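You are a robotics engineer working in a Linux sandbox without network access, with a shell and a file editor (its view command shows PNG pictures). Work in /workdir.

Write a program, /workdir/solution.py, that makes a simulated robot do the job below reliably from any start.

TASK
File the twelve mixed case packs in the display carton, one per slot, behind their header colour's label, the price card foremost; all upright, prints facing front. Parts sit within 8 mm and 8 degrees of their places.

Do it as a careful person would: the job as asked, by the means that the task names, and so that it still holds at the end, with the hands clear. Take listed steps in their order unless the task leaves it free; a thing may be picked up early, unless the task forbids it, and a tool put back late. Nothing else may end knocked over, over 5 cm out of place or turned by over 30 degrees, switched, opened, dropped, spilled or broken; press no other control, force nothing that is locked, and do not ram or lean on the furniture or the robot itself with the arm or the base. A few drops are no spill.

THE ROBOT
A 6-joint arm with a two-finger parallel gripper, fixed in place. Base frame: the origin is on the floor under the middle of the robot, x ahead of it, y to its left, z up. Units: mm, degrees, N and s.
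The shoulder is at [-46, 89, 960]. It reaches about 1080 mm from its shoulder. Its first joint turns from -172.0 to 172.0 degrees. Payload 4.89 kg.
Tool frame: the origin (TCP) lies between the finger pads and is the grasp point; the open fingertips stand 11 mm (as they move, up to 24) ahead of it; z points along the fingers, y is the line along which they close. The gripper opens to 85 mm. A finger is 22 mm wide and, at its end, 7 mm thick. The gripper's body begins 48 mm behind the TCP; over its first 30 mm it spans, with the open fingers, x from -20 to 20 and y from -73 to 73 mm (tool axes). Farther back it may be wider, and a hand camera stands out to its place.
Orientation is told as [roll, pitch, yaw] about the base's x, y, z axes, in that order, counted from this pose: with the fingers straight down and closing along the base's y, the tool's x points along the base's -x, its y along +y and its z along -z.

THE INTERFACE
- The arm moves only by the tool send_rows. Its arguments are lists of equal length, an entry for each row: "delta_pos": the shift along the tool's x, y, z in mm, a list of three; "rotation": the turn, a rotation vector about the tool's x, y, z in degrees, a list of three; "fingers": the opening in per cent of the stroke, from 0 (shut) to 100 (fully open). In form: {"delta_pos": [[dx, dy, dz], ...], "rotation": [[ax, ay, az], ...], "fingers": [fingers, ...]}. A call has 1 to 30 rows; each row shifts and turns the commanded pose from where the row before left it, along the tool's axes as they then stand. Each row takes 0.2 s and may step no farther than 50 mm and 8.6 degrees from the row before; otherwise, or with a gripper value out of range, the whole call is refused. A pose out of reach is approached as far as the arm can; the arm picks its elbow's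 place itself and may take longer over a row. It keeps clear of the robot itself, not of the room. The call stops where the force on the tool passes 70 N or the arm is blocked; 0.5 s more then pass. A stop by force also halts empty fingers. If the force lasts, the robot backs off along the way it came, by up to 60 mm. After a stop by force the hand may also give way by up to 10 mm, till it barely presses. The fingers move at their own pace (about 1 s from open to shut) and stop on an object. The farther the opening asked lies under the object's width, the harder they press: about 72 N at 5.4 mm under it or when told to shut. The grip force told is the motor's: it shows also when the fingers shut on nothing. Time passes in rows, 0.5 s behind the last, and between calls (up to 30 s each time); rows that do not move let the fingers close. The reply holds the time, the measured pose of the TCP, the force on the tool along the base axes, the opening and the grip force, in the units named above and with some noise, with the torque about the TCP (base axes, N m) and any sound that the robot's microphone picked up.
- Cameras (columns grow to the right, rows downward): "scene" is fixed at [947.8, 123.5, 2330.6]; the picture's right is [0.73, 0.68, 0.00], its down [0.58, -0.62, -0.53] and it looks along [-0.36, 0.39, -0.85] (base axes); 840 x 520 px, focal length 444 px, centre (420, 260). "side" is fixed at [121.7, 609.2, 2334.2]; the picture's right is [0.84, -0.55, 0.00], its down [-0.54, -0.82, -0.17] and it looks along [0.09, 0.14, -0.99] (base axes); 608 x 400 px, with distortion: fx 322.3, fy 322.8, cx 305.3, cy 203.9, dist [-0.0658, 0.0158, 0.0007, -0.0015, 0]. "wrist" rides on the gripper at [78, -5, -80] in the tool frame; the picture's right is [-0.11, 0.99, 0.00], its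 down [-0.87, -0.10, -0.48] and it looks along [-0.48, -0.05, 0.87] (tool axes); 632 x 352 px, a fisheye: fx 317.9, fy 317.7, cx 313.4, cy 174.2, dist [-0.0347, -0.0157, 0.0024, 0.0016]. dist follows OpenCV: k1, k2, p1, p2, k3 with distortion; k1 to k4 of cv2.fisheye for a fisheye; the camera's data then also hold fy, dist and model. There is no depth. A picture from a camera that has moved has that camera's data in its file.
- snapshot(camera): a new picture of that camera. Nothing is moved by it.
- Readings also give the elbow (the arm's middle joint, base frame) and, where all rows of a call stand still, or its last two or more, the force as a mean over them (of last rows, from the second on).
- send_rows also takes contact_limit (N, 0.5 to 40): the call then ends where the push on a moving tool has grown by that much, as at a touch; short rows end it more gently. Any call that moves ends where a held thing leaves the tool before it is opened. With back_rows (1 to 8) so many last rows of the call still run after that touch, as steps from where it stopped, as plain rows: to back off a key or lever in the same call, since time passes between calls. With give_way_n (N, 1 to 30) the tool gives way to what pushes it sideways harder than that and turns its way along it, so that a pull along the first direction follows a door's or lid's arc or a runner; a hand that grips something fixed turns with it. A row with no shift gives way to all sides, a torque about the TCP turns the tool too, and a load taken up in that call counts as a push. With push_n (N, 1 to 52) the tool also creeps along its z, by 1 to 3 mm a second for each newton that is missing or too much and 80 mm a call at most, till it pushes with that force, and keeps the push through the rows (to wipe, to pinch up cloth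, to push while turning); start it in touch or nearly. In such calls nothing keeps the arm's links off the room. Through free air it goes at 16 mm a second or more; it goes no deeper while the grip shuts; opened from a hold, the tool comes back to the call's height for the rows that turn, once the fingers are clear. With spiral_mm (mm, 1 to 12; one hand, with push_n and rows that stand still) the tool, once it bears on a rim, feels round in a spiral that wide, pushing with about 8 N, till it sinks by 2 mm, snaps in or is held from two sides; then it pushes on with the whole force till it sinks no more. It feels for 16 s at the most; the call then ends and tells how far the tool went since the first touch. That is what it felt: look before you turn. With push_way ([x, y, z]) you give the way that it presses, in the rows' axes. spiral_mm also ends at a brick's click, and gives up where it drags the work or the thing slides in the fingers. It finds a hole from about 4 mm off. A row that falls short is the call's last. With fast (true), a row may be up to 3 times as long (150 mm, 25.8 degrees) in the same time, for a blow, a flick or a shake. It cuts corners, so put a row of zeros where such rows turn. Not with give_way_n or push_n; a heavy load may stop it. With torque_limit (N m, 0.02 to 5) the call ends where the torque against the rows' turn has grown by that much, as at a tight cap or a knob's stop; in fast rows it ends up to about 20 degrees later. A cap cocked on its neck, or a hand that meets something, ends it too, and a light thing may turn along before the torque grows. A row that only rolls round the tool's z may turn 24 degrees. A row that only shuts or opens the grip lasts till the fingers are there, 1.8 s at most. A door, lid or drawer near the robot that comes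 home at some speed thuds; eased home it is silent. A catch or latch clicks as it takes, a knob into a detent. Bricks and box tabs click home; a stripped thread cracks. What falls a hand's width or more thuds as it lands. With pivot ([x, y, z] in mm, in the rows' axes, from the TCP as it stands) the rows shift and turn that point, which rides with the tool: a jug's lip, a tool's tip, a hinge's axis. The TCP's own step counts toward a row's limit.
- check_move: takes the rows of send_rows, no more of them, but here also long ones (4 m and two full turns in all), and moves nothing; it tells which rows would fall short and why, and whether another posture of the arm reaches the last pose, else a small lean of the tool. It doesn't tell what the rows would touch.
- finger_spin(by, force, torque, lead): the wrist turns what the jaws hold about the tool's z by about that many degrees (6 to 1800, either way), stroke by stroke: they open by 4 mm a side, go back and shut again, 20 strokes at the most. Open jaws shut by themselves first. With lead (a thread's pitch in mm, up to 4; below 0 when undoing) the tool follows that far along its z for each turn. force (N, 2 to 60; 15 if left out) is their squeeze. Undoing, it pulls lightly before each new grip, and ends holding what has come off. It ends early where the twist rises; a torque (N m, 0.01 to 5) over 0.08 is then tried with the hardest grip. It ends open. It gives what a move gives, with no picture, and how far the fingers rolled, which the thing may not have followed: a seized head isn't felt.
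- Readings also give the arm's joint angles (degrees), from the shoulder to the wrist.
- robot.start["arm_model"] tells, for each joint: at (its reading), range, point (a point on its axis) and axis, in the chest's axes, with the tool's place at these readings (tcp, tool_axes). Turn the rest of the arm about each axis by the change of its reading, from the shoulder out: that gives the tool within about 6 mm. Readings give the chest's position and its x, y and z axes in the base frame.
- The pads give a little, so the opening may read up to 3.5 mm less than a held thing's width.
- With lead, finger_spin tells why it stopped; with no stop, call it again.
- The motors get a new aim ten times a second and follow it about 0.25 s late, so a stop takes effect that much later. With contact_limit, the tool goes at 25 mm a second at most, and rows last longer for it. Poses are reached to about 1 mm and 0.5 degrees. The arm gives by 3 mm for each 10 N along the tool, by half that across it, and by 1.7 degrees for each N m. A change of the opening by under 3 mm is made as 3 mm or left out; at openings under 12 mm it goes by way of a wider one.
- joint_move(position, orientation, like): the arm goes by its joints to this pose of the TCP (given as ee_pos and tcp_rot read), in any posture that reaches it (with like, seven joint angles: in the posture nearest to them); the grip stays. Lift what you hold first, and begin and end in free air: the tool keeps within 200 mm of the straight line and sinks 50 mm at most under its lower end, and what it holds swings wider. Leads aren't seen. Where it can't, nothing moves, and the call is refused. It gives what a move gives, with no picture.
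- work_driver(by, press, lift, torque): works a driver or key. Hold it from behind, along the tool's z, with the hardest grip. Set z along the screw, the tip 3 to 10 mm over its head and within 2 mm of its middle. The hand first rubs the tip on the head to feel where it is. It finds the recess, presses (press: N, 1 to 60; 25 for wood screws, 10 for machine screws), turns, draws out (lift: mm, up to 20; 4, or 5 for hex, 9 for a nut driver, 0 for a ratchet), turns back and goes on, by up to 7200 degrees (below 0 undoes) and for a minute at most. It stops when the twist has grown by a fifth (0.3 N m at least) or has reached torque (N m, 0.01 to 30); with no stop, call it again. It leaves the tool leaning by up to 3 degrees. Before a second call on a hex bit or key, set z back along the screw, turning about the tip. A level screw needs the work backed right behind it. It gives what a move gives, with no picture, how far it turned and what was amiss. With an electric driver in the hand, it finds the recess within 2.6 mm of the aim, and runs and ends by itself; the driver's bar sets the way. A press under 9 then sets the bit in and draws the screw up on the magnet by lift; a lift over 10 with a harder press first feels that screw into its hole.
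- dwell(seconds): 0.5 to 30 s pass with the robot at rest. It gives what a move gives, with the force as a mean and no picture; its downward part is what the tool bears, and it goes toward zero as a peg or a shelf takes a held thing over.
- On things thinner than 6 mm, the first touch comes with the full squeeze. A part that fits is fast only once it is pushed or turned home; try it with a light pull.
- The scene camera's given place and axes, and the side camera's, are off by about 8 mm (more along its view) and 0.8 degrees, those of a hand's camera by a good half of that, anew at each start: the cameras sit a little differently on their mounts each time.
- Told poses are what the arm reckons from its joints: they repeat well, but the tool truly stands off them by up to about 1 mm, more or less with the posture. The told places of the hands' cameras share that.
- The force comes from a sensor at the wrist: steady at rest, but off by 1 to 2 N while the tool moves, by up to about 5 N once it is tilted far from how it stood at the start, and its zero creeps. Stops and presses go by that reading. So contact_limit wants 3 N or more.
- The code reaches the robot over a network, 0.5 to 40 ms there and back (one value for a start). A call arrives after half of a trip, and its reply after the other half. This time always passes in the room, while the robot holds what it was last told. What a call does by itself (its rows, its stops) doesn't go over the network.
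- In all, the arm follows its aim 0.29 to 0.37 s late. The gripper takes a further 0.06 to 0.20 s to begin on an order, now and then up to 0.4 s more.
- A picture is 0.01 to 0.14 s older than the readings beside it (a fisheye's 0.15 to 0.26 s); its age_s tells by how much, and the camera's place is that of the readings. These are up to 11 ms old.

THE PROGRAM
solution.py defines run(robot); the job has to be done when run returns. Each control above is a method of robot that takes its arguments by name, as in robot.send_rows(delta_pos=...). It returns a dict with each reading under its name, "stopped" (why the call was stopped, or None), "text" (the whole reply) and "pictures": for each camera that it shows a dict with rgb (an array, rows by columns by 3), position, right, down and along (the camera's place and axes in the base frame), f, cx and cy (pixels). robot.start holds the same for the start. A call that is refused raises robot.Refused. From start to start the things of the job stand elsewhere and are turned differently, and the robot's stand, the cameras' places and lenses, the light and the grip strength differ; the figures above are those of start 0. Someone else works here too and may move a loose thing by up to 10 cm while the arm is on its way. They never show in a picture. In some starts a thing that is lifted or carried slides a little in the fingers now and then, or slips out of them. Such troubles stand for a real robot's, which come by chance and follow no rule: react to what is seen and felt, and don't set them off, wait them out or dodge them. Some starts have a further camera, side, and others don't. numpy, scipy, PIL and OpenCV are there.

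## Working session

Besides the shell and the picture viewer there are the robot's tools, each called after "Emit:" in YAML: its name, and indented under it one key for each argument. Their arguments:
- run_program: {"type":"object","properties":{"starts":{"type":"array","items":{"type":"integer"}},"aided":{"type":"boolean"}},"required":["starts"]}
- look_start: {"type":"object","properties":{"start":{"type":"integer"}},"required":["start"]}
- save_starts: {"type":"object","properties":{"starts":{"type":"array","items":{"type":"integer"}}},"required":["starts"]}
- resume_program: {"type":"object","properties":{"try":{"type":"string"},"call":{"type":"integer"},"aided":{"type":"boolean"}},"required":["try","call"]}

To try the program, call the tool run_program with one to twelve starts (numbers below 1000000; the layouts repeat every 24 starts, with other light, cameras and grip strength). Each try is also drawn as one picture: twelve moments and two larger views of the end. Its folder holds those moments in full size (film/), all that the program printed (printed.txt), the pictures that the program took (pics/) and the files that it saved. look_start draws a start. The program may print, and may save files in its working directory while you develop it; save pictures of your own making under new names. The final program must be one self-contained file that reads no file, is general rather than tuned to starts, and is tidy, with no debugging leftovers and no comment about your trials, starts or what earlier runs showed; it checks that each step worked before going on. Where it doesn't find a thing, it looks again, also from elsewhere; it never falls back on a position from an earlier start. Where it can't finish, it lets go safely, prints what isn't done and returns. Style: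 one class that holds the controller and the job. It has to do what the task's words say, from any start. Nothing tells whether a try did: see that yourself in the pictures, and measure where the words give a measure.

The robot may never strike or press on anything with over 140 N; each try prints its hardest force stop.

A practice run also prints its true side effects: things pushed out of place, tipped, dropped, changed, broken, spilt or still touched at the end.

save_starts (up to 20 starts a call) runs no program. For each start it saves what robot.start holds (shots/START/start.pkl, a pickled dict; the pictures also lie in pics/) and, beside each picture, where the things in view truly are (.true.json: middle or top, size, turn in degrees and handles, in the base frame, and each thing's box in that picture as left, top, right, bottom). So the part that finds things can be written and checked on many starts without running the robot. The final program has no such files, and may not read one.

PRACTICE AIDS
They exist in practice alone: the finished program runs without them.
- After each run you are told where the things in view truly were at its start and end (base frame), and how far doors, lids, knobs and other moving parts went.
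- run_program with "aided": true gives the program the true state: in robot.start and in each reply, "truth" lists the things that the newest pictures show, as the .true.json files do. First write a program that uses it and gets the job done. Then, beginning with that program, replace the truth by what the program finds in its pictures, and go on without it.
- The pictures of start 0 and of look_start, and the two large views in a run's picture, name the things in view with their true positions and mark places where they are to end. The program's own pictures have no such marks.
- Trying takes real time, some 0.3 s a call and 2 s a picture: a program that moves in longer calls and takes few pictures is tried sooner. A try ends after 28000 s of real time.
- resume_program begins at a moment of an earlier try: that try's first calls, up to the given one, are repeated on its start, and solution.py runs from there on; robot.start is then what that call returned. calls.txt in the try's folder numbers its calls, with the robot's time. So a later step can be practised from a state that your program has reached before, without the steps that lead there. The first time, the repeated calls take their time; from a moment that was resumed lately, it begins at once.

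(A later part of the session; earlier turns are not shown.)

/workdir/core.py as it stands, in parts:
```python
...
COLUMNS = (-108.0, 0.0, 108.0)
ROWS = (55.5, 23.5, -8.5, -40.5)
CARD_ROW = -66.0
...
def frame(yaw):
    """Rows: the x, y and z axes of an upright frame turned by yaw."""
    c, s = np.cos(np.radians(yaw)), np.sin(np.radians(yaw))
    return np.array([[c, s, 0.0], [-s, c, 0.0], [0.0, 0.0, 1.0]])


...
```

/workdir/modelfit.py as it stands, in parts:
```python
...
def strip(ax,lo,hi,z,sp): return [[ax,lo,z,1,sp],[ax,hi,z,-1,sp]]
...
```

Emit:
run_program:
  starts: [240,241,242,243,244,245,246,247,248,249,250,251]

```text
start 240: the program ran to its end; ended at 1128 s after 553 calls; force stops 0; side effects: none; picture: runs/023_start240/film.png
truly, at the start (base frame, mm): yellow-topped case pack middle [175.0, 787.0, 874.0], turned 63.0 degrees; teal-topped case pack middle [205.0, 772.0, 874.0], turned 63.0 degrees; pink-topped case pack middle [236.0, 757.0, 874.0], turned 63.0 degrees; pink-topped case pack middle [266.0, 742.0, 874.0], turned 63.0 degrees; yellow-topped case pack middle [326.0, 711.0, 874.0], turned 63.0 degrees; teal-topped case pack middle [296.0, 727.0, 874.0], turned 63.0 degrees; pink-topped case pack middle [715.0, 286.0, 874.0], turned -125.0 degrees; yellow-topped case pack middle [771.0, 247.0, 874.0], turned -125.0 degrees; teal-topped case pack middle [660.0, 325.0, 874.0], turned -125.0 degrees; yellow-topped case pack middle [632.0, 344.0, 874.0], turned -125.0 degrees; teal-topped case pack middle [744.0, 266.0, 874.0], turned -125.0 degrees; pink-topped case pack middle [688.0, 305.0, 874.0], turned -125.0 degrees; price card middle [651.0, 229.0, 802.0], turned -35.0 degrees; display carton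 middle [468.0, 514.0, 780.0], turned -36.0 degrees; delivery carton middle [689.0, 283.0, 780.0], turned -35.0 degrees
truly, at the end (base frame, mm): yellow-topped case pack middle [375.0, 571.0, 874.0], turned -36.0 degrees; teal-topped case pack middle [552.0, 444.0, 874.0], turned -37.0 degrees; pink-topped case pack middle [448.0, 485.0, 874.0], turned -36.0 degrees; pink-topped case pack middle [467.0, 509.0, 874.0], turned -36.0 degrees; yellow-topped case pack middle [394.0, 597.0, 874.0], turned -36.0 degrees; teal-topped case pack middle [573.0, 472.0, 874.0], turned -36.0 degrees; pink-topped case pack middle [485.0, 536.0, 874.0], turned -36.0 degrees; yellow-topped case pack middle [358.0, 543.0, 874.0], turned -36.0 degrees; teal-topped case pack middle [591.0, 499.0, 874.0], turned -36.0 degrees; yellow-topped case pack middle [415.0, 625.0, 874.0], turned -36.0 degrees; teal-topped case pack middle [533.0, 415.0, 874.0], turned -36.0 degrees; pink-topped case pack middle [504.0, 562.0, 874.0], turned -36.0 degrees; price card middle [431.0, 460.0, 802.0], turned -36.0 degrees; display carton middle [468.0, 514.0, 780.0], turned -36.0 degrees
Everything is filed.

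start 241: the program ran to its end; ended at 1070 s after 540 calls; force stops 0; side effects: none; picture: runs/023_start241/film.png
truly, at the start (base frame, mm): yellow-topped case pack middle [273.0, 850.0, 863.0], turned 49.0 degrees; teal-topped case pack middle [248.0, 872.0, 863.0], turned 49.0 degrees; pink-topped case pack middle [222.0, 894.0, 863.0], turned 49.0 degrees; pink-topped case pack middle [758.0, 394.0, 863.0], turned -137.0 degrees; yellow-topped case pack middle [781.0, 370.0, 863.0], turned -137.0 degrees; teal-topped case pack middle [349.0, 786.0, 863.0], turned 49.0 degrees; pink-topped case pack middle [692.0, 464.0, 863.0], turned -137.0 degrees; yellow-topped case pack middle [711.0, 444.0, 863.0], turned -137.0 degrees; teal-topped case pack middle [301.0, 826.0, 863.0], turned 50.0 degrees; yellow-topped case pack middle [322.0, 808.0, 863.0], turned 49.0 degrees; teal-topped case pack middle [738.0, 416.0, 863.0], turned -137.0 degrees; pink-topped case pack middle [807.0, 343.0, 863.0], turned -137.0 degrees; price card middle [688.0, 349.0, 793.0], turned -47.0 degrees; display carton middle [494.0, 608.0, 772.0], turned -35.0 degrees; delivery carton middle [735.0, 393.0, 772.0], turned -47.0 degrees
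truly, at the end (base frame, mm): yellow-topped case pack middle [404.0, 665.0, 863.0], turned -35.0 degrees; teal-topped case pack middle [557.0, 511.0, 863.0], turned -35.0 degrees; pink-topped case pack middle [491.0, 603.0, 863.0], turned -35.0 degrees; pink-topped case pack middle [509.0, 628.0, 863.0], turned -35.0 degrees; yellow-topped case pack middle [383.0, 634.0, 863.0], turned -35.0 degrees; teal-topped case pack middle [593.0, 563.0, 863.0], turned -36.0 degrees; pink-topped case pack middle [528.0, 654.0, 863.0], turned -35.0 degrees; yellow-topped case pack middle [440.0, 714.0, 863.0], turned -35.0 degrees; teal-topped case pack middle [574.0, 539.0, 863.0], turned -35.0 degrees; yellow-topped case pack middle [423.0, 690.0, 863.0], turned -35.0 degrees; teal-topped case pack middle [614.0, 594.0, 863.0], turned -35.0 degrees; pink-topped case pack middle [472.0, 576.0, 863.0], turned -35.0 degrees; price card middle [456.0, 556.0, 793.0], turned -35.0 degrees; display carton middle [494.0, 608.0, 772.0], turned -35.0 degrees
Everything is filed.

start 242: the program ran to its end; ended at 1132 s after 582 calls; force stops 0; side effects: none; picture: runs/023_start242/film.png
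truly, at the start (base frame, mm): yellow-topped case pack middle [234.0, 757.0, 866.0], turned 55.0 degrees; teal-topped case pack middle [260.0, 739.0, 866.0], turned 55.0 degrees; pink-topped case pack middle [339.0, 683.0, 866.0], turned 55.0 degrees; pink-topped case pack middle [700.0, 318.0, 866.0], turned -138.0 degrees; yellow-topped case pack middle [786.0, 223.0, 866.0], turned -138.0 degrees; teal-topped case pack middle [313.0, 702.0, 866.0], turned 55.0 degrees; pink-topped case pack middle [721.0, 294.0, 866.0], turned -138.0 degrees; yellow-topped case pack middle [365.0, 665.0, 866.0], turned 55.0 degrees; teal-topped case pack middle [678.0, 341.0, 866.0], turned -138.0 degrees; yellow-topped case pack middle [765.0, 247.0, 866.0], turned -138.0 degrees; teal-topped case pack middle [286.0, 720.0, 866.0], turned 55.0 degrees; pink-topped case pack middle [743.0, 270.0, 866.0], turned -138.0 degrees; price card middle [672.0, 231.0, 797.0], turned -48.0 degrees; delivery carton middle [292.0, 695.0, 777.0], turned -35.0 degrees; display carton middle [517.0, 491.0, 777.0], turned -48.0 degrees
truly, at the end (base frame, mm): yellow-topped case pack middle [469.0, 584.0, 866.0], turned -48.0 degrees; teal-topped case pack middle [557.0, 389.0, 866.0], turned -48.0 degrees; pink-topped case pack middle [492.0, 470.0, 865.0], turned -48.0 degrees; pink-topped case pack middle [553.0, 524.0, 865.0], turned -48.0 degrees; yellow-topped case pack middle [419.0, 543.0, 866.0], turned -48.0 degrees; teal-topped case pack middle [600.0, 428.0, 866.0], turned -48.0 degrees; pink-topped case pack middle [531.0, 503.0, 865.0], turned -48.0 degrees; yellow-topped case pack middle [486.0, 599.0, 865.0], turned -48.0 degrees; teal-topped case pack middle [628.0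, 453.0, 865.0], turned -48.0 degrees; yellow-topped case pack middle [442.0, 561.0, 866.0], turned -48.0 degrees; teal-topped case pack middle [584.0, 413.0, 865.0], turned -48.0 degrees; pink-topped case pack middle [508.0, 483.0, 865.0], turned -48.0 degrees; price card middle [471.0, 451.0, 797.0], turned -48.0 degrees; display carton middle [517.0, 491.0, 777.0], turned -48.0 degrees; delivery carton middle [292.0, 695.0, 777.0], turned -35.0 degrees
Everything is filed.

start 243: the program ran to its end; ended at 1030 s after 523 calls; force stops 0; side effects: none; picture: runs/023_start243/film.png
truly, at the start (base frame, mm): yellow-topped case pack middle [185.0, 825.0, 874.0], turned 54.0 degrees; teal-topped case pack middle [756.0, 335.0, 874.0], turned 53.0 degrees; pink-topped case pack middle [785.0, 313.0, 874.0], turned 53.0 degrees; pink-topped case pack middle [244.0, 781.0, 874.0], turned 54.0 degrees; yellow-topped case pack middle [274.0, 760.0, 874.0], turned 54.0 degrees; teal-topped case pack middle [156.0, 846.0, 874.0], turned 54.0 degrees; pink-topped case pack middle [698.0, 379.0, 874.0], turned -127.0 degrees; yellow-topped case pack middle [215.0, 803.0, 874.0], turned -126.0 degrees; teal-topped case pack middle [641.0, 424.0, 874.0], turned -127.0 degrees; yellow-topped case pack middle [728.0, 357.0, 874.0], turned -127.0 degrees; teal-topped case pack middle [670.0, 402.0, 874.0], turned -127.0 degrees; pink-topped case pack middle [303.0, 739.0, 874.0], turned -126.0 degrees; price card middle [661.0, 295.0, 796.0], turned -37.0 degrees; display carton middle [475.0, 570.0, 773.0], turned -39.0 degrees
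truly, at the end (base frame, mm): yellow-topped case pack middle [356.0, 607.0, 874.0], turned -39.0 degrees; teal-topped case pack middle [536.0, 461.0, 874.0], turned -39.0 degrees; pink-topped case pack middle [445.0, 534.0, 874.0], turned -39.0 degrees; pink-topped case pack middle [466.0, 561.0, 874.0], turned -39.0 degrees; yellow-topped case pack middle [398.0, 661.0, 874.0], turned -39.0 degrees; teal-topped case pack middle [562.0, 492.0, 874.0], turned -39.0 degrees; pink-topped case pack middle [512.0, 617.0, 874.0], turned -39.0 degrees; yellow-topped case pack middle [376.0, 635.0, 874.0], turned -39.0 degrees; teal-topped case pack middle [605.0, 545.0, 874.0], turned -39.0 degrees; yellow-topped case pack middle [424.0, 693.0, 874.0], turned -39.0 degrees; teal-topped case pack middle [584.0, 519.0, 874.0], turned -39.0 degrees; pink-topped case pack middle [488.0, 588.0, 874.0], turned -39.0 degrees; price card middle [430.0, 514.0, 796.0], turned -39.0 degrees; display carton middle [475.0, 570.0, 773.0], turned -39.0 degrees
Everything is filed.

start 244: the program ran to its end; ended at 1168 s after 598 calls; force stops 0; side effects: none; picture: runs/023_start244/film.png
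truly, at the start (base frame, mm): yellow-topped case pack middle [496.0, 770.0, 868.0], turned 39.0 degrees; teal-topped case pack middle [517.0, 744.0, 868.0], turned 39.0 degrees; pink-topped case pack middle [535.0, 721.0, 868.0], turned 39.0 degrees; pink-topped case pack middle [560.0, 691.0, 868.0], turned 39.0 degrees; yellow-topped case pack middle [581.0, 664.0, 868.0], turned 39.0 degrees; teal-topped case pack middle [602.0, 638.0, 868.0], turned 39.0 degrees; pink-topped case pack middle [830.0, 282.0, 868.0], turned -140.0 degrees; yellow-topped case pack middle [848.0, 260.0, 868.0], turned -140.0 degrees; teal-topped case pack middle [873.0, 230.0, 868.0], turned -140.0 degrees; yellow-topped case pack middle [917.0, 178.0, 868.0], turned 40.0 degrees; teal-topped case pack middle [939.0, 152.0, 868.0], turned -140.0 degrees; pink-topped case pack middle [895.0, 204.0, 868.0], turned 40.0 degrees; price card middle [818.0, 165.0, 795.0], turned -50.0 degrees; display carton middle [697.0, 446.0, 774.0], turned -51.0 degrees
truly, at the end (base frame, mm): yellow-topped case pack middle [623.0, 527.0, 868.0], turned -52.0 degrees; teal-topped case pack middle [756.0, 354.0, 868.0], turned -51.0 degrees; pink-topped case pack middle [668.0, 423.0, 868.0], turned -52.0 degrees; pink-topped case pack middle [690.0, 443.0, 868.0], turned -51.0 degrees; yellow-topped case pack middle [647.0, 547.0, 868.0], turned -52.0 degrees; teal-topped case pack middle [784.0, 377.0, 868.0], turned -52.0 degrees; pink-topped case pack middle [745.0, 483.0, 868.0], turned -51.0 degrees; yellow-topped case pack middle [674.0, 565.0, 868.0], turned -52.0 degrees; teal-topped case pack middle [811.0, 397.0, 868.0], turned -52.0 degrees; yellow-topped case pack middle [597.0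, 508.0, 868.0], turned -52.0 degrees; teal-topped case pack middle [737.0, 338.0, 868.0], turned -51.0 degrees; pink-topped case pack middle [715.0, 463.0, 868.0], turned -52.0 degrees; price card middle [644.0, 406.0, 795.0], turned -52.0 degrees; display carton middle [697.0, 446.0, 774.0], turned -51.0 degrees; delivery carton middle [869.0, 207.0, 774.0], turned -50.0 degrees
Everything is filed.

start 245: the program ran to its end; ended at 1028 s after 527 calls; force stops 0; side effects: none; picture: runs/023_start245/film.png
truly, at the start (base frame, mm): yellow-topped case pack middle [228.0, 763.0, 876.0], turned 45.0 degrees; teal-topped case pack middle [177.0, 815.0, 876.0], turned 45.0 degrees; pink-topped case pack middle [765.0, 307.0, 876.0], turned -132.0 degrees; pink-topped case pack middle [151.0, 841.0, 876.0], turned 45.0 degrees; yellow-topped case pack middle [203.0, 789.0, 876.0], turned 45.0 degrees; teal-topped case pack middle [684.0, 380.0, 876.0], turned -132.0 degrees; pink-topped case pack middle [281.0, 711.0, 876.0], turned 45.0 degrees; yellow-topped case pack middle [658.0, 404.0, 876.0], turned -132.0 degrees; teal-topped case pack middle [255.0, 737.0, 876.0], turned 45.0 degrees; yellow-topped case pack middle [739.0, 330.0, 876.0], turned -132.0 degrees; teal-topped case pack middle [712.0, 355.0, 876.0], turned -132.0 degrees; pink-topped case pack middle [631.0, 428.0, 876.0], turned -132.0 degrees; price card middle [641.0, 298.0, 798.0], turned -42.0 degrees
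truly, at the end (base frame, mm): yellow-topped case pack middle [390.0, 661.0, 876.0], turned -42.0 degrees; teal-topped case pack middle [511.0, 449.0, 876.0], turned -42.0 degrees; pink-topped case pack middle [426.0, 528.0, 876.0], turned -42.0 degrees; pink-topped case pack middle [452.0, 558.0, 876.0], turned -42.0 degrees; yellow-topped case pack middle [362.0, 632.0, 876.0], turned -42.0 degrees; teal-topped case pack middle [581.0, 526.0, 876.0], turned -42.0 degrees; pink-topped case pack middle [473.0, 583.0, 876.0], turned -42.0 degrees; yellow-topped case pack middle [408.0, 682.0, 876.0], turned -42.0 degrees; teal-topped case pack middle [535.0, 475.0, 876.0], turned -42.0 degrees; yellow-topped case pack middle [340.0, 607.0, 876.0], turned -42.0 degrees; teal-topped case pack middle [558.0, 501.0, 876.0], turned -42.0 degrees; pink-topped case pack middle [499.0, 610.0, 876.0], turned -42.0 degrees; price card middle [409.0, 510.0, 798.0], turned -42.0 degrees; display carton middle [456.0, 563.0, 775.0], turned -42.0 degrees
Everything is filed.

start 246: the program ran to its end; ended at 1064 s after 532 calls; force stops 0; side effects: none; picture: runs/023_start246/film.png
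truly, at the start (base frame, mm): yellow-topped case pack middle [363.0, 781.0, 870.0], turned 45.0 degrees; teal-topped case pack middle [339.0, 805.0, 870.0], turned 45.0 degrees; pink-topped case pack middle [411.0, 734.0, 870.0], turned 45.0 degrees; pink-topped case pack middle [387.0, 757.0, 870.0], turned 45.0 degrees; yellow-topped case pack middle [821.0, 411.0, 870.0], turned -130.0 degrees; teal-topped case pack middle [315.0, 829.0, 870.0], turned 45.0 degrees; pink-topped case pack middle [872.0, 368.0, 870.0], turned -130.0 degrees; yellow-topped case pack middle [795.0, 434.0, 870.0], turned -130.0 degrees; teal-topped case pack middle [847.0, 390.0, 870.0], turned -130.0 degrees; yellow-topped case pack middle [290.0, 853.0, 870.0], turned 45.0 degrees; teal-topped case pack middle [769.0, 455.0, 870.0], turned -130.0 degrees; pink-topped case pack middle [898.0, 346.0, 870.0], turned -130.0 degrees; price card middle [777.0, 339.0, 798.0], turned -40.0 degrees
truly, at the end (base frame, mm): yellow-topped case pack middle [492.0, 644.0, 870.0], turned -48.0 degrees; teal-topped case pack middle [634.0, 479.0, 870.0], turned -48.0 degrees; pink-topped case pack middle [611.0, 605.0, 870.0], turned -48.0 degrees; pink-topped case pack middle [589.0, 587.0, 870.0], turned -48.0 degrees; yellow-topped case pack middle [513.0, 663.0, 870.0], turned -48.0 degrees; teal-topped case pack middle [610.0, 461.0, 870.0], turned -48.0 degrees; pink-topped case pack middle [564.0, 565.0, 870.0], turned -48.0 degrees; yellow-topped case pack middle [535.0, 686.0, 870.0], turned -48.0 degrees; teal-topped case pack middle [656.0, 504.0, 870.0], turned -48.0 degrees; yellow-topped case pack middle [463.0, 619.0, 870.0], turned -48.0 degrees; teal-topped case pack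 middle [686.0, 528.0, 870.0], turned -48.0 degrees; pink-topped case pack middle [542.0, 544.0, 870.0], turned -48.0 degrees; price card middle [520.0, 524.0, 798.0], turned -48.0 degrees; display carton middle [569.0, 568.0, 776.0], turned -48.0 degrees
Everything is filed.

start 247: the program ran to its end; ended at 1310 s after 663 calls; force stops 0; side effects: none; picture: runs/023_start247/film.png
truly, at the start (base frame, mm): yellow-topped case pack middle [822.0, 232.0, 890.0], turned -134.0 degrees; teal-topped case pack middle [412.0, 672.0, 890.0], turned 43.0 degrees; pink-topped case pack middle [769.0, 283.0, 890.0], turned -134.0 degrees; pink-topped case pack middle [742.0, 309.0, 890.0], turned -134.0 degrees; yellow-topped case pack middle [361.0, 726.0, 890.0], turned 43.0 degrees; teal-topped case pack middle [437.0, 646.0, 890.0], turned 43.0 degrees; pink-topped case pack middle [849.0, 206.0, 890.0], turned -134.0 degrees; yellow-topped case pack middle [387.0, 699.0, 890.0], turned 43.0 degrees; teal-topped case pack middle [311.0, 779.0, 890.0], turned 43.0 degrees; yellow-topped case pack middle [796.0, 257.0, 890.0], turned -134.0 degrees; teal-topped case pack middle [876.0, 181.0, 890.0], turned -134.0 degrees; pink-topped case pack middle [336.0, 753.0, 890.0], turned 43.0 degrees; price card middle [749.0, 177.0, 812.0], turned -44.0 degrees; display carton middle [585.0, 467.0, 789.0], turned -46.0 degrees; delivery carton middle [798.0, 228.0, 789.0], turned -44.0 degrees
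truly, at the end (base frame, mm): yellow-topped case pack middle [522.0, 568.0, 890.0], turned -47.0 degrees; teal-topped case pack middle [684.0, 398.0, 890.0], turned -47.0 degrees; pink-topped case pack middle [603.0, 485.0, 890.0], turned -46.0 degrees; pink-topped case pack middle [632.0, 512.0, 890.0], turned -46.0 degrees; yellow-topped case pack middle [472.0, 523.0, 890.0], turned -46.0 degrees; teal-topped case pack middle [712.0, 425.0, 890.0], turned -47.0 degrees; pink-topped case pack middle [555.0, 440.0, 890.0], turned -46.0 degrees; yellow-topped case pack middle [495.0, 545.0, 890.0], turned -46.0 degrees; teal-topped case pack middle [661.0, 380.0, 890.0], turned -47.0 degrees; yellow-topped case pack middle [551.0, 597.0, 890.0], turned -46.0 degrees; teal-topped case pack middle [637.0, 355.0, 890.0], turned -46.0 degrees; pink-topped case pack middle [582.0, 463.0, 890.0], turned -47.0 degrees; price card middle [533.0, 418.0, 812.0], turned -46.0 degrees; display carton middle [585.0, 467.0, 789.0], turned -46.0 degrees
Everything is filed.

start 248: the program ran to its end; ended at 1164 s after 598 calls; force stops 0; side effects: none; picture: runs/023_start248/film.png
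truly, at the start (base frame, mm): yellow-topped case pack middle [263.0, 780.0, 879.0], turned 54.0 degrees; teal-topped case pack middle [317.0, 740.0, 879.0], turned 54.0 degrees; pink-topped case pack middle [816.0, 392.0, 879.0], turned -142.0 degrees; pink-topped case pack middle [879.0, 312.0, 879.0], turned -142.0 degrees; yellow-topped case pack middle [345.0, 720.0, 879.0], turned 54.0 degrees; teal-topped case pack middle [774.0, 445.0, 879.0], turned -142.0 degrees; pink-topped case pack middle [836.0, 366.0, 879.0], turned -142.0 degrees; yellow-topped case pack middle [371.0, 701.0, 879.0], turned 54.0 degrees; teal-topped case pack middle [235.0, 800.0, 879.0], turned 54.0 degrees; yellow-topped case pack middle [794.0, 419.0, 879.0], turned -142.0 degrees; teal-topped case pack middle [289.0, 760.0, 879.0], turned 54.0 degrees; pink-topped case pack middle [857.0, 340.0, 879.0], turned -142.0 degrees; price card middle [758.0, 330.0, 808.0], turned -52.0 degrees
truly, at the end (base frame, mm): yellow-topped case pack middle [436.0, 594.0, 880.0], turned -39.0 degrees; teal-topped case pack middle [646.0, 511.0, 879.0], turned -39.0 degrees; pink-topped case pack middle [579.0, 602.0, 880.0], turned -39.0 degrees; pink-topped case pack middle [523.0, 529.0, 879.0], turned -39.0 degrees; yellow-topped case pack middle [459.0, 622.0, 879.0], turned -39.0 degrees; teal-topped case pack middle [660.0, 531.0, 879.0], turned -39.0 degrees; pink-topped case pack middle [557.0, 575.0, 879.0], turned -39.0 degrees; yellow-topped case pack middle [477.0, 647.0, 879.0], turned -39.0 degrees; teal-topped case pack middle [602.0, 457.0, 880.0], turned -39.0 degrees; yellow-topped case pack middle [493.0, 665.0, 879.0], turned -39.0 degrees; teal-topped case pack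 middle [626.0, 486.0, 879.0], turned -39.0 degrees; pink-topped case pack middle [539.0, 550.0, 880.0], turned -39.0 degrees; price card middle [503.0, 507.0, 808.0], turned -39.0 degrees; display carton middle [545.0, 558.0, 786.0], turned -39.0 degrees
Everything is filed.

start 249: the program ran to its end; ended at 1041 s after 528 calls; force stops 0; side effects: none; picture: runs/023_start249/film.png
truly, at the start (base frame, mm): yellow-topped case pack middle [858.0, 280.0, 878.0], turned -137.0 degrees; teal-topped case pack middle [316.0, 800.0, 878.0], turned 40.0 degrees; pink-topped case pack middle [810.0, 331.0, 878.0], turned -137.0 degrees; pink-topped case pack middle [361.0, 745.0, 878.0], turned 40.0 degrees; yellow-topped case pack middle [384.0, 718.0, 878.0], turned 40.0 degrees; teal-topped case pack middle [761.0, 383.0, 878.0], turned -137.0 degrees; pink-topped case pack middle [293.0, 827.0, 878.0], turned 40.0 degrees; yellow-topped case pack middle [407.0, 690.0, 878.0], turned 40.0 degrees; teal-topped case pack middle [790.0, 353.0, 878.0], turned -137.0 degrees; yellow-topped case pack middle [882.0, 254.0, 878.0], turned -137.0 degrees; teal-topped case pack middle [339.0, 773.0, 878.0], turned 40.0 degrees; pink-topped case pack middle [834.0, 306.0, 878.0], turned -137.0 degrees; price card middle [760.0, 256.0, 803.0], turned -47.0 degrees
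truly, at the end (base frame, mm): yellow-topped case pack middle [503.0, 608.0, 878.0], turned -51.0 degrees; teal-topped case pack middle [619.0, 411.0, 878.0], turned -50.0 degrees; pink-topped case pack middle [624.0, 563.0, 878.0], turned -50.0 degrees; pink-topped case pack middle [576.0, 522.0, 878.0], turned -50.0 degrees; yellow-topped case pack middle [528.0, 629.0, 878.0], turned -50.0 degrees; teal-topped case pack middle [697.0, 476.0, 878.0], turned -50.0 degrees; pink-topped case pack middle [549.0, 499.0, 878.0], turned -50.0 degrees; yellow-topped case pack middle [555.0, 653.0, 878.0], turned -50.0 degrees; teal-topped case pack middle [669.0, 452.0, 878.0], turned -50.0 degrees; yellow-topped case pack middle [479.0, 589.0, 878.0], turned -50.0 degrees; teal-topped case pack middle [644.0, 431.0, 878.0], turned -50.0 degrees; pink-topped case pack middle [597.0, 543.0, 878.0], turned -50.0 degrees; price card middle [527.0, 482.0, 803.0], turned -50.0 degrees; display carton middle [580.0, 526.0, 780.0], turned -50.0 degrees; delivery carton middle [333.0, 749.0, 780.0], turned -50.0 degrees
Everything is filed.

start 250: the program ran to its end; ended at 1206 s after 608 calls; force stops 0; side effects: none; picture: runs/023_start250/film.png
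truly, at the start (base frame, mm): yellow-topped case pack middle [397.0, 681.0, 883.0], turned 39.0 degrees; teal-topped case pack middle [419.0, 653.0, 883.0], turned 39.0 degrees; pink-topped case pack middle [855.0, 70.0, 882.0], turned -140.0 degrees; pink-topped case pack middle [460.0, 602.0, 883.0], turned 39.0 degrees; yellow-topped case pack middle [483.0, 574.0, 883.0], turned 39.0 degrees; teal-topped case pack middle [505.0, 547.0, 883.0], turned 39.0 degrees; pink-topped case pack middle [790.0, 147.0, 883.0], turned 40.0 degrees; yellow-topped case pack middle [809.0, 124.0, 883.0], turned 40.0 degrees; teal-topped case pack middle [442.0, 625.0, 882.0], turned 39.0 degrees; yellow-topped case pack middle [763.0, 179.0, 883.0], turned 40.0 degrees; teal-topped case pack middle [836.0, 92.0, 883.0], turned 40.0 degrees; pink-topped case pack middle [882.0, 37.0, 883.0], turned -140.0 degrees; price card middle [754.0, 51.0, 806.0], turned -50.0 degrees; delivery carton middle [808.0, 96.0, 783.0], turned -50.0 degrees
truly, at the end (base frame, mm): yellow-topped case pack middle [516.0, 405.0, 883.0], turned -50.0 degrees; teal-topped case pack middle [664.0, 231.0, 883.0], turned -50.0 degrees; pink-topped case pack middle [621.0, 343.0, 883.0], turned -50.0 degrees; pink-topped case pack middle [646.0, 364.0, 883.0], turned -50.0 degrees; yellow-topped case pack middle [546.0, 431.0, 883.0], turned -50.0 degrees; teal-topped case pack middle [720.0, 275.0, 883.0], turned -50.0 degrees; pink-topped case pack middle [668.0, 382.0, 883.0], turned -50.0 degrees; yellow-topped case pack middle [573.0, 451.0, 883.0], turned -50.0 degrees; teal-topped case pack middle [694.0, 254.0, 883.0], turned -50.0 degrees; yellow-topped case pack middle [599.0, 476.0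, 883.0], turned -50.0 degrees; teal-topped case pack middle [741.0, 293.0, 883.0], turned -50.0 degrees; pink-topped case pack middle [590.0, 316.0, 883.0], turned -50.0 degrees; price card middle [571.0, 302.0, 806.0], turned -50.0 degrees; display carton middle [625.0, 346.0, 783.0], turned -50.0 degrees
Everything is filed.

start 251: the program ran to its end; ended at 1189 s after 595 calls; force stops 0; side effects: none; picture: runs/023_start251/film.png
truly, at the start (base frame, mm): yellow-topped case pack middle [393.0, 761.0, 884.0], turned -145.0 degrees; teal-topped case pack middle [357.0, 813.0, 884.0], turned 35.0 degrees; pink-topped case pack middle [417.0, 728.0, 884.0], turned 35.0 degrees; pink-topped case pack middle [337.0, 841.0, 884.0], turned -145.0 degrees; yellow-topped case pack middle [373.0, 789.0, 884.0], turned 35.0 degrees; teal-topped case pack middle [433.0, 705.0, 884.0], turned 35.0 degrees; pink-topped case pack middle [855.0, 319.0, 884.0], turned 39.0 degrees; yellow-topped case pack middle [829.0, 351.0, 884.0], turned 39.0 degrees; teal-topped case pack middle [899.0, 266.0, 884.0], turned -141.0 degrees; yellow-topped case pack middle [785.0, 405.0, 884.0], turned 40.0 degrees; teal-topped case pack middle [811.0, 373.0, 884.0], turned -141.0 degrees; pink-topped case pack middle [877.0, 293.0, 884.0], turned 39.0 degrees; price card middle [776.0, 281.0, 810.0], turned -51.0 degrees; delivery carton middle [828.0, 323.0, 788.0], turned -51.0 degrees
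truly, at the end (base frame, mm): yellow-topped case pack middle [523.0, 618.0, 884.0], turned -41.0 degrees; teal-topped case pack middle [685.0, 462.0, 884.0], turned -41.0 degrees; pink-topped case pack middle [623.0, 560.0, 884.0], turned -41.0 degrees; pink-topped case pack middle [604.0, 543.0, 884.0], turned -42.0 degrees; yellow-topped case pack middle [502.0, 593.0, 884.0], turned -41.0 degrees; teal-topped case pack middle [706.0, 488.0, 884.0], turned -41.0 degrees; pink-topped case pack middle [646.0, 586.0, 884.0], turned -41.0 degrees; yellow-topped case pack middle [539.0, 634.0, 884.0], turned -41.0 degrees; teal-topped case pack middle [664.0, 440.0, 884.0], turned -41.0 degrees; yellow-topped case pack middle [565.0, 665.0, 884.0], turned -41.0 degrees; teal-topped case pack middle [727.0, 512.0, 884.0], turned -41.0 degrees; pink-topped case pack middle [581.0, 513.0, 884.0], turned -41.0 degrees; price card middle [565.0, 495.0, 810.0], turned -41.0 degrees; display carton middle [609.0, 547.0, 788.0], turned -41.0 degrees; delivery carton middle [828.0, 323.0, 788.0], turned -51.0 degrees
Everything is filed.
```

```bash
cd /workdir && cat > judge.py <<'EOF'
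import sys,numpy as np
from core import frame,COLUMNS,ROWS,CARD_ROW
# line: start | 12 packs x y (order y t p p y t p y t y t p) | card x y | display x y yaw
COL=dict(y=0,p=1,t=2); ORD='ytppytpytytp'
for l in open(sys.argv[1]):
    if not l.strip(): continue
    s,P,C,D=[np.array(a.split(),float) for a in l.split('|')]
    P=P.reshape(12,2); R=frame(D[2])[:2,:2]; Q=(P-D[:2])@R.T; N=np.zeros((12,2))
    for c in 'ypt':
        idx=[i for i in range(12) if ORD[i]==c]; idx.sort(key=lambda i:-Q[i,1])
        for i,r in zip(idx,ROWS): N[i]=COLUMNS[COL[c]],r
    k=(Q[:,0]@N[:,0])/(N[:,0]@N[:,0]); e=np.linalg.norm(Q-k*N,axis=1)
    print(int(s[0]),f'scale {k:.3f} worst pack {e.max():.1f} mm, card {np.linalg.norm((C-D[:2])@R.T-[0,k*CARD_ROW]):.1f} mm')
EOF
cat > tmp/ends023.txt <<'EOF'
240|375 571 552 444 448 485 467 509 394 597 573 472 485 536 358 543 591 499 415 625 533 415 504 562|431 460|468 514 -36
241|404 665 557 511 491 603 509 628 383 634 593 563 528 654 440 714 574 539 423 690 614 594 472 576|456 556|494 608 -35
242|469 584 557 389 492 470 553 524 419 543 600 428 531 503 486 599 628 453 442 561 584 413 508 483|471 451|517 491 -48
243|356 607 536 461 445 534 466 561 398 661 562 492 512 617 376 635 605 545 424 693 584 519 488 588|430 514|475 570 -39
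244|623 527 756 354 668 423 690 443 647 547 784 377 745 483 674 565 811 397 597 508 737 338 715 463|644 406|697 446 -51
245|390 661 511 449 426 528 452 558 362 632 581 526 473 583 408 682 535 475 340 607 558 501 499 610|409 510|456 563 -42
246|492 644 634 479 611 605 589 587 513 663 610 461 564 565 535 686 656 504 463 619 686 528 542 544|520 524|569 568 -48
247|522 568 684 398 603 485 632 512 472 523 712 425 555 440 495 545 661 380 551 597 637 355 582 463|533 418|585 467 -46
248|436 594 646 511 579 602 523 529 459 622 660 531 557 575 477 647 602 457 493 665 626 486 539 550|503 507|545 558 -39
249|503 608 619 411 624 563 576 522 528 629 697 476 549 499 555 653 669 452 479 589 644 431 597 543|527 482|580 526 -50
250|516 405 664 231 621 343 646 364 546 431 720 275 668 382 573 451 694 254 599 476 741 293 590 316|571 302|625 346 -50
251|523 618 685 462 623 560 604 543 502 593 706 488 646 586 539 634 664 440 565 665 727 512 581 513|565 495|609 547 -41
EOF
python3 judge.py tmp/ends023.txt
cat > ends.py <<'EOF'
import sys,glob,cv2,numpy as np
T=[]
for d in sorted(glob.glob(sys.argv[1])):
    im=cv2.imread(d+'/film.png')[700:980,700:1180].copy()
    cv2.putText(im,d.split('start')[1],(5,22),0,0.8,(0,0,255),2); T.append(im)
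while len(T)%3: T.append(T[0]*0)
cv2.imwrite('tmp/ends.png',np.vstack([np.hstack(T[i:i+3]) for i in range(0,len(T),3)]))
EOF
python3 ends.py 'runs/023_*'; ls runs/023_start247/pics | tail -4; head -5 runs/023_start247/calls.txt
```

```text
240 scale 1.006 worst pack 5.6 mm, card 2.1 mm
241 scale 0.982 worst pack 3.8 mm, card 1.4 mm
242 scale 0.948 worst pack 5.9 mm, card 1.9 mm
243 scale 1.081 worst pack 3.7 mm, card 0.6 mm
244 scale 1.011 worst pack 4.7 mm, card 2.3 mm
245 scale 1.078 worst pack 4.3 mm, card 0.6 mm
246 scale 1.002 worst pack 4.6 mm, card 0.3 mm
247 scale 1.088 worst pack 5.5 mm, card 0.9 mm
248 scale 0.997 worst pack 4.9 mm, card 0.6 mm
249 scale 1.048 worst pack 5.6 mm, card 0.5 mm
250 scale 1.065 worst pack 4.7 mm, card 1.2 mm
251 scale 1.032 worst pack 6.3 mm, card 0.9 mm
696_wrist.json
696_wrist.png
722_wrist.json
722_wrist.png
1 1.2 s send_rows
2 3.8 s send_rows
3 4.8 s dwell
4 4.8 s snapshot
5 13.9 s send_rows
```

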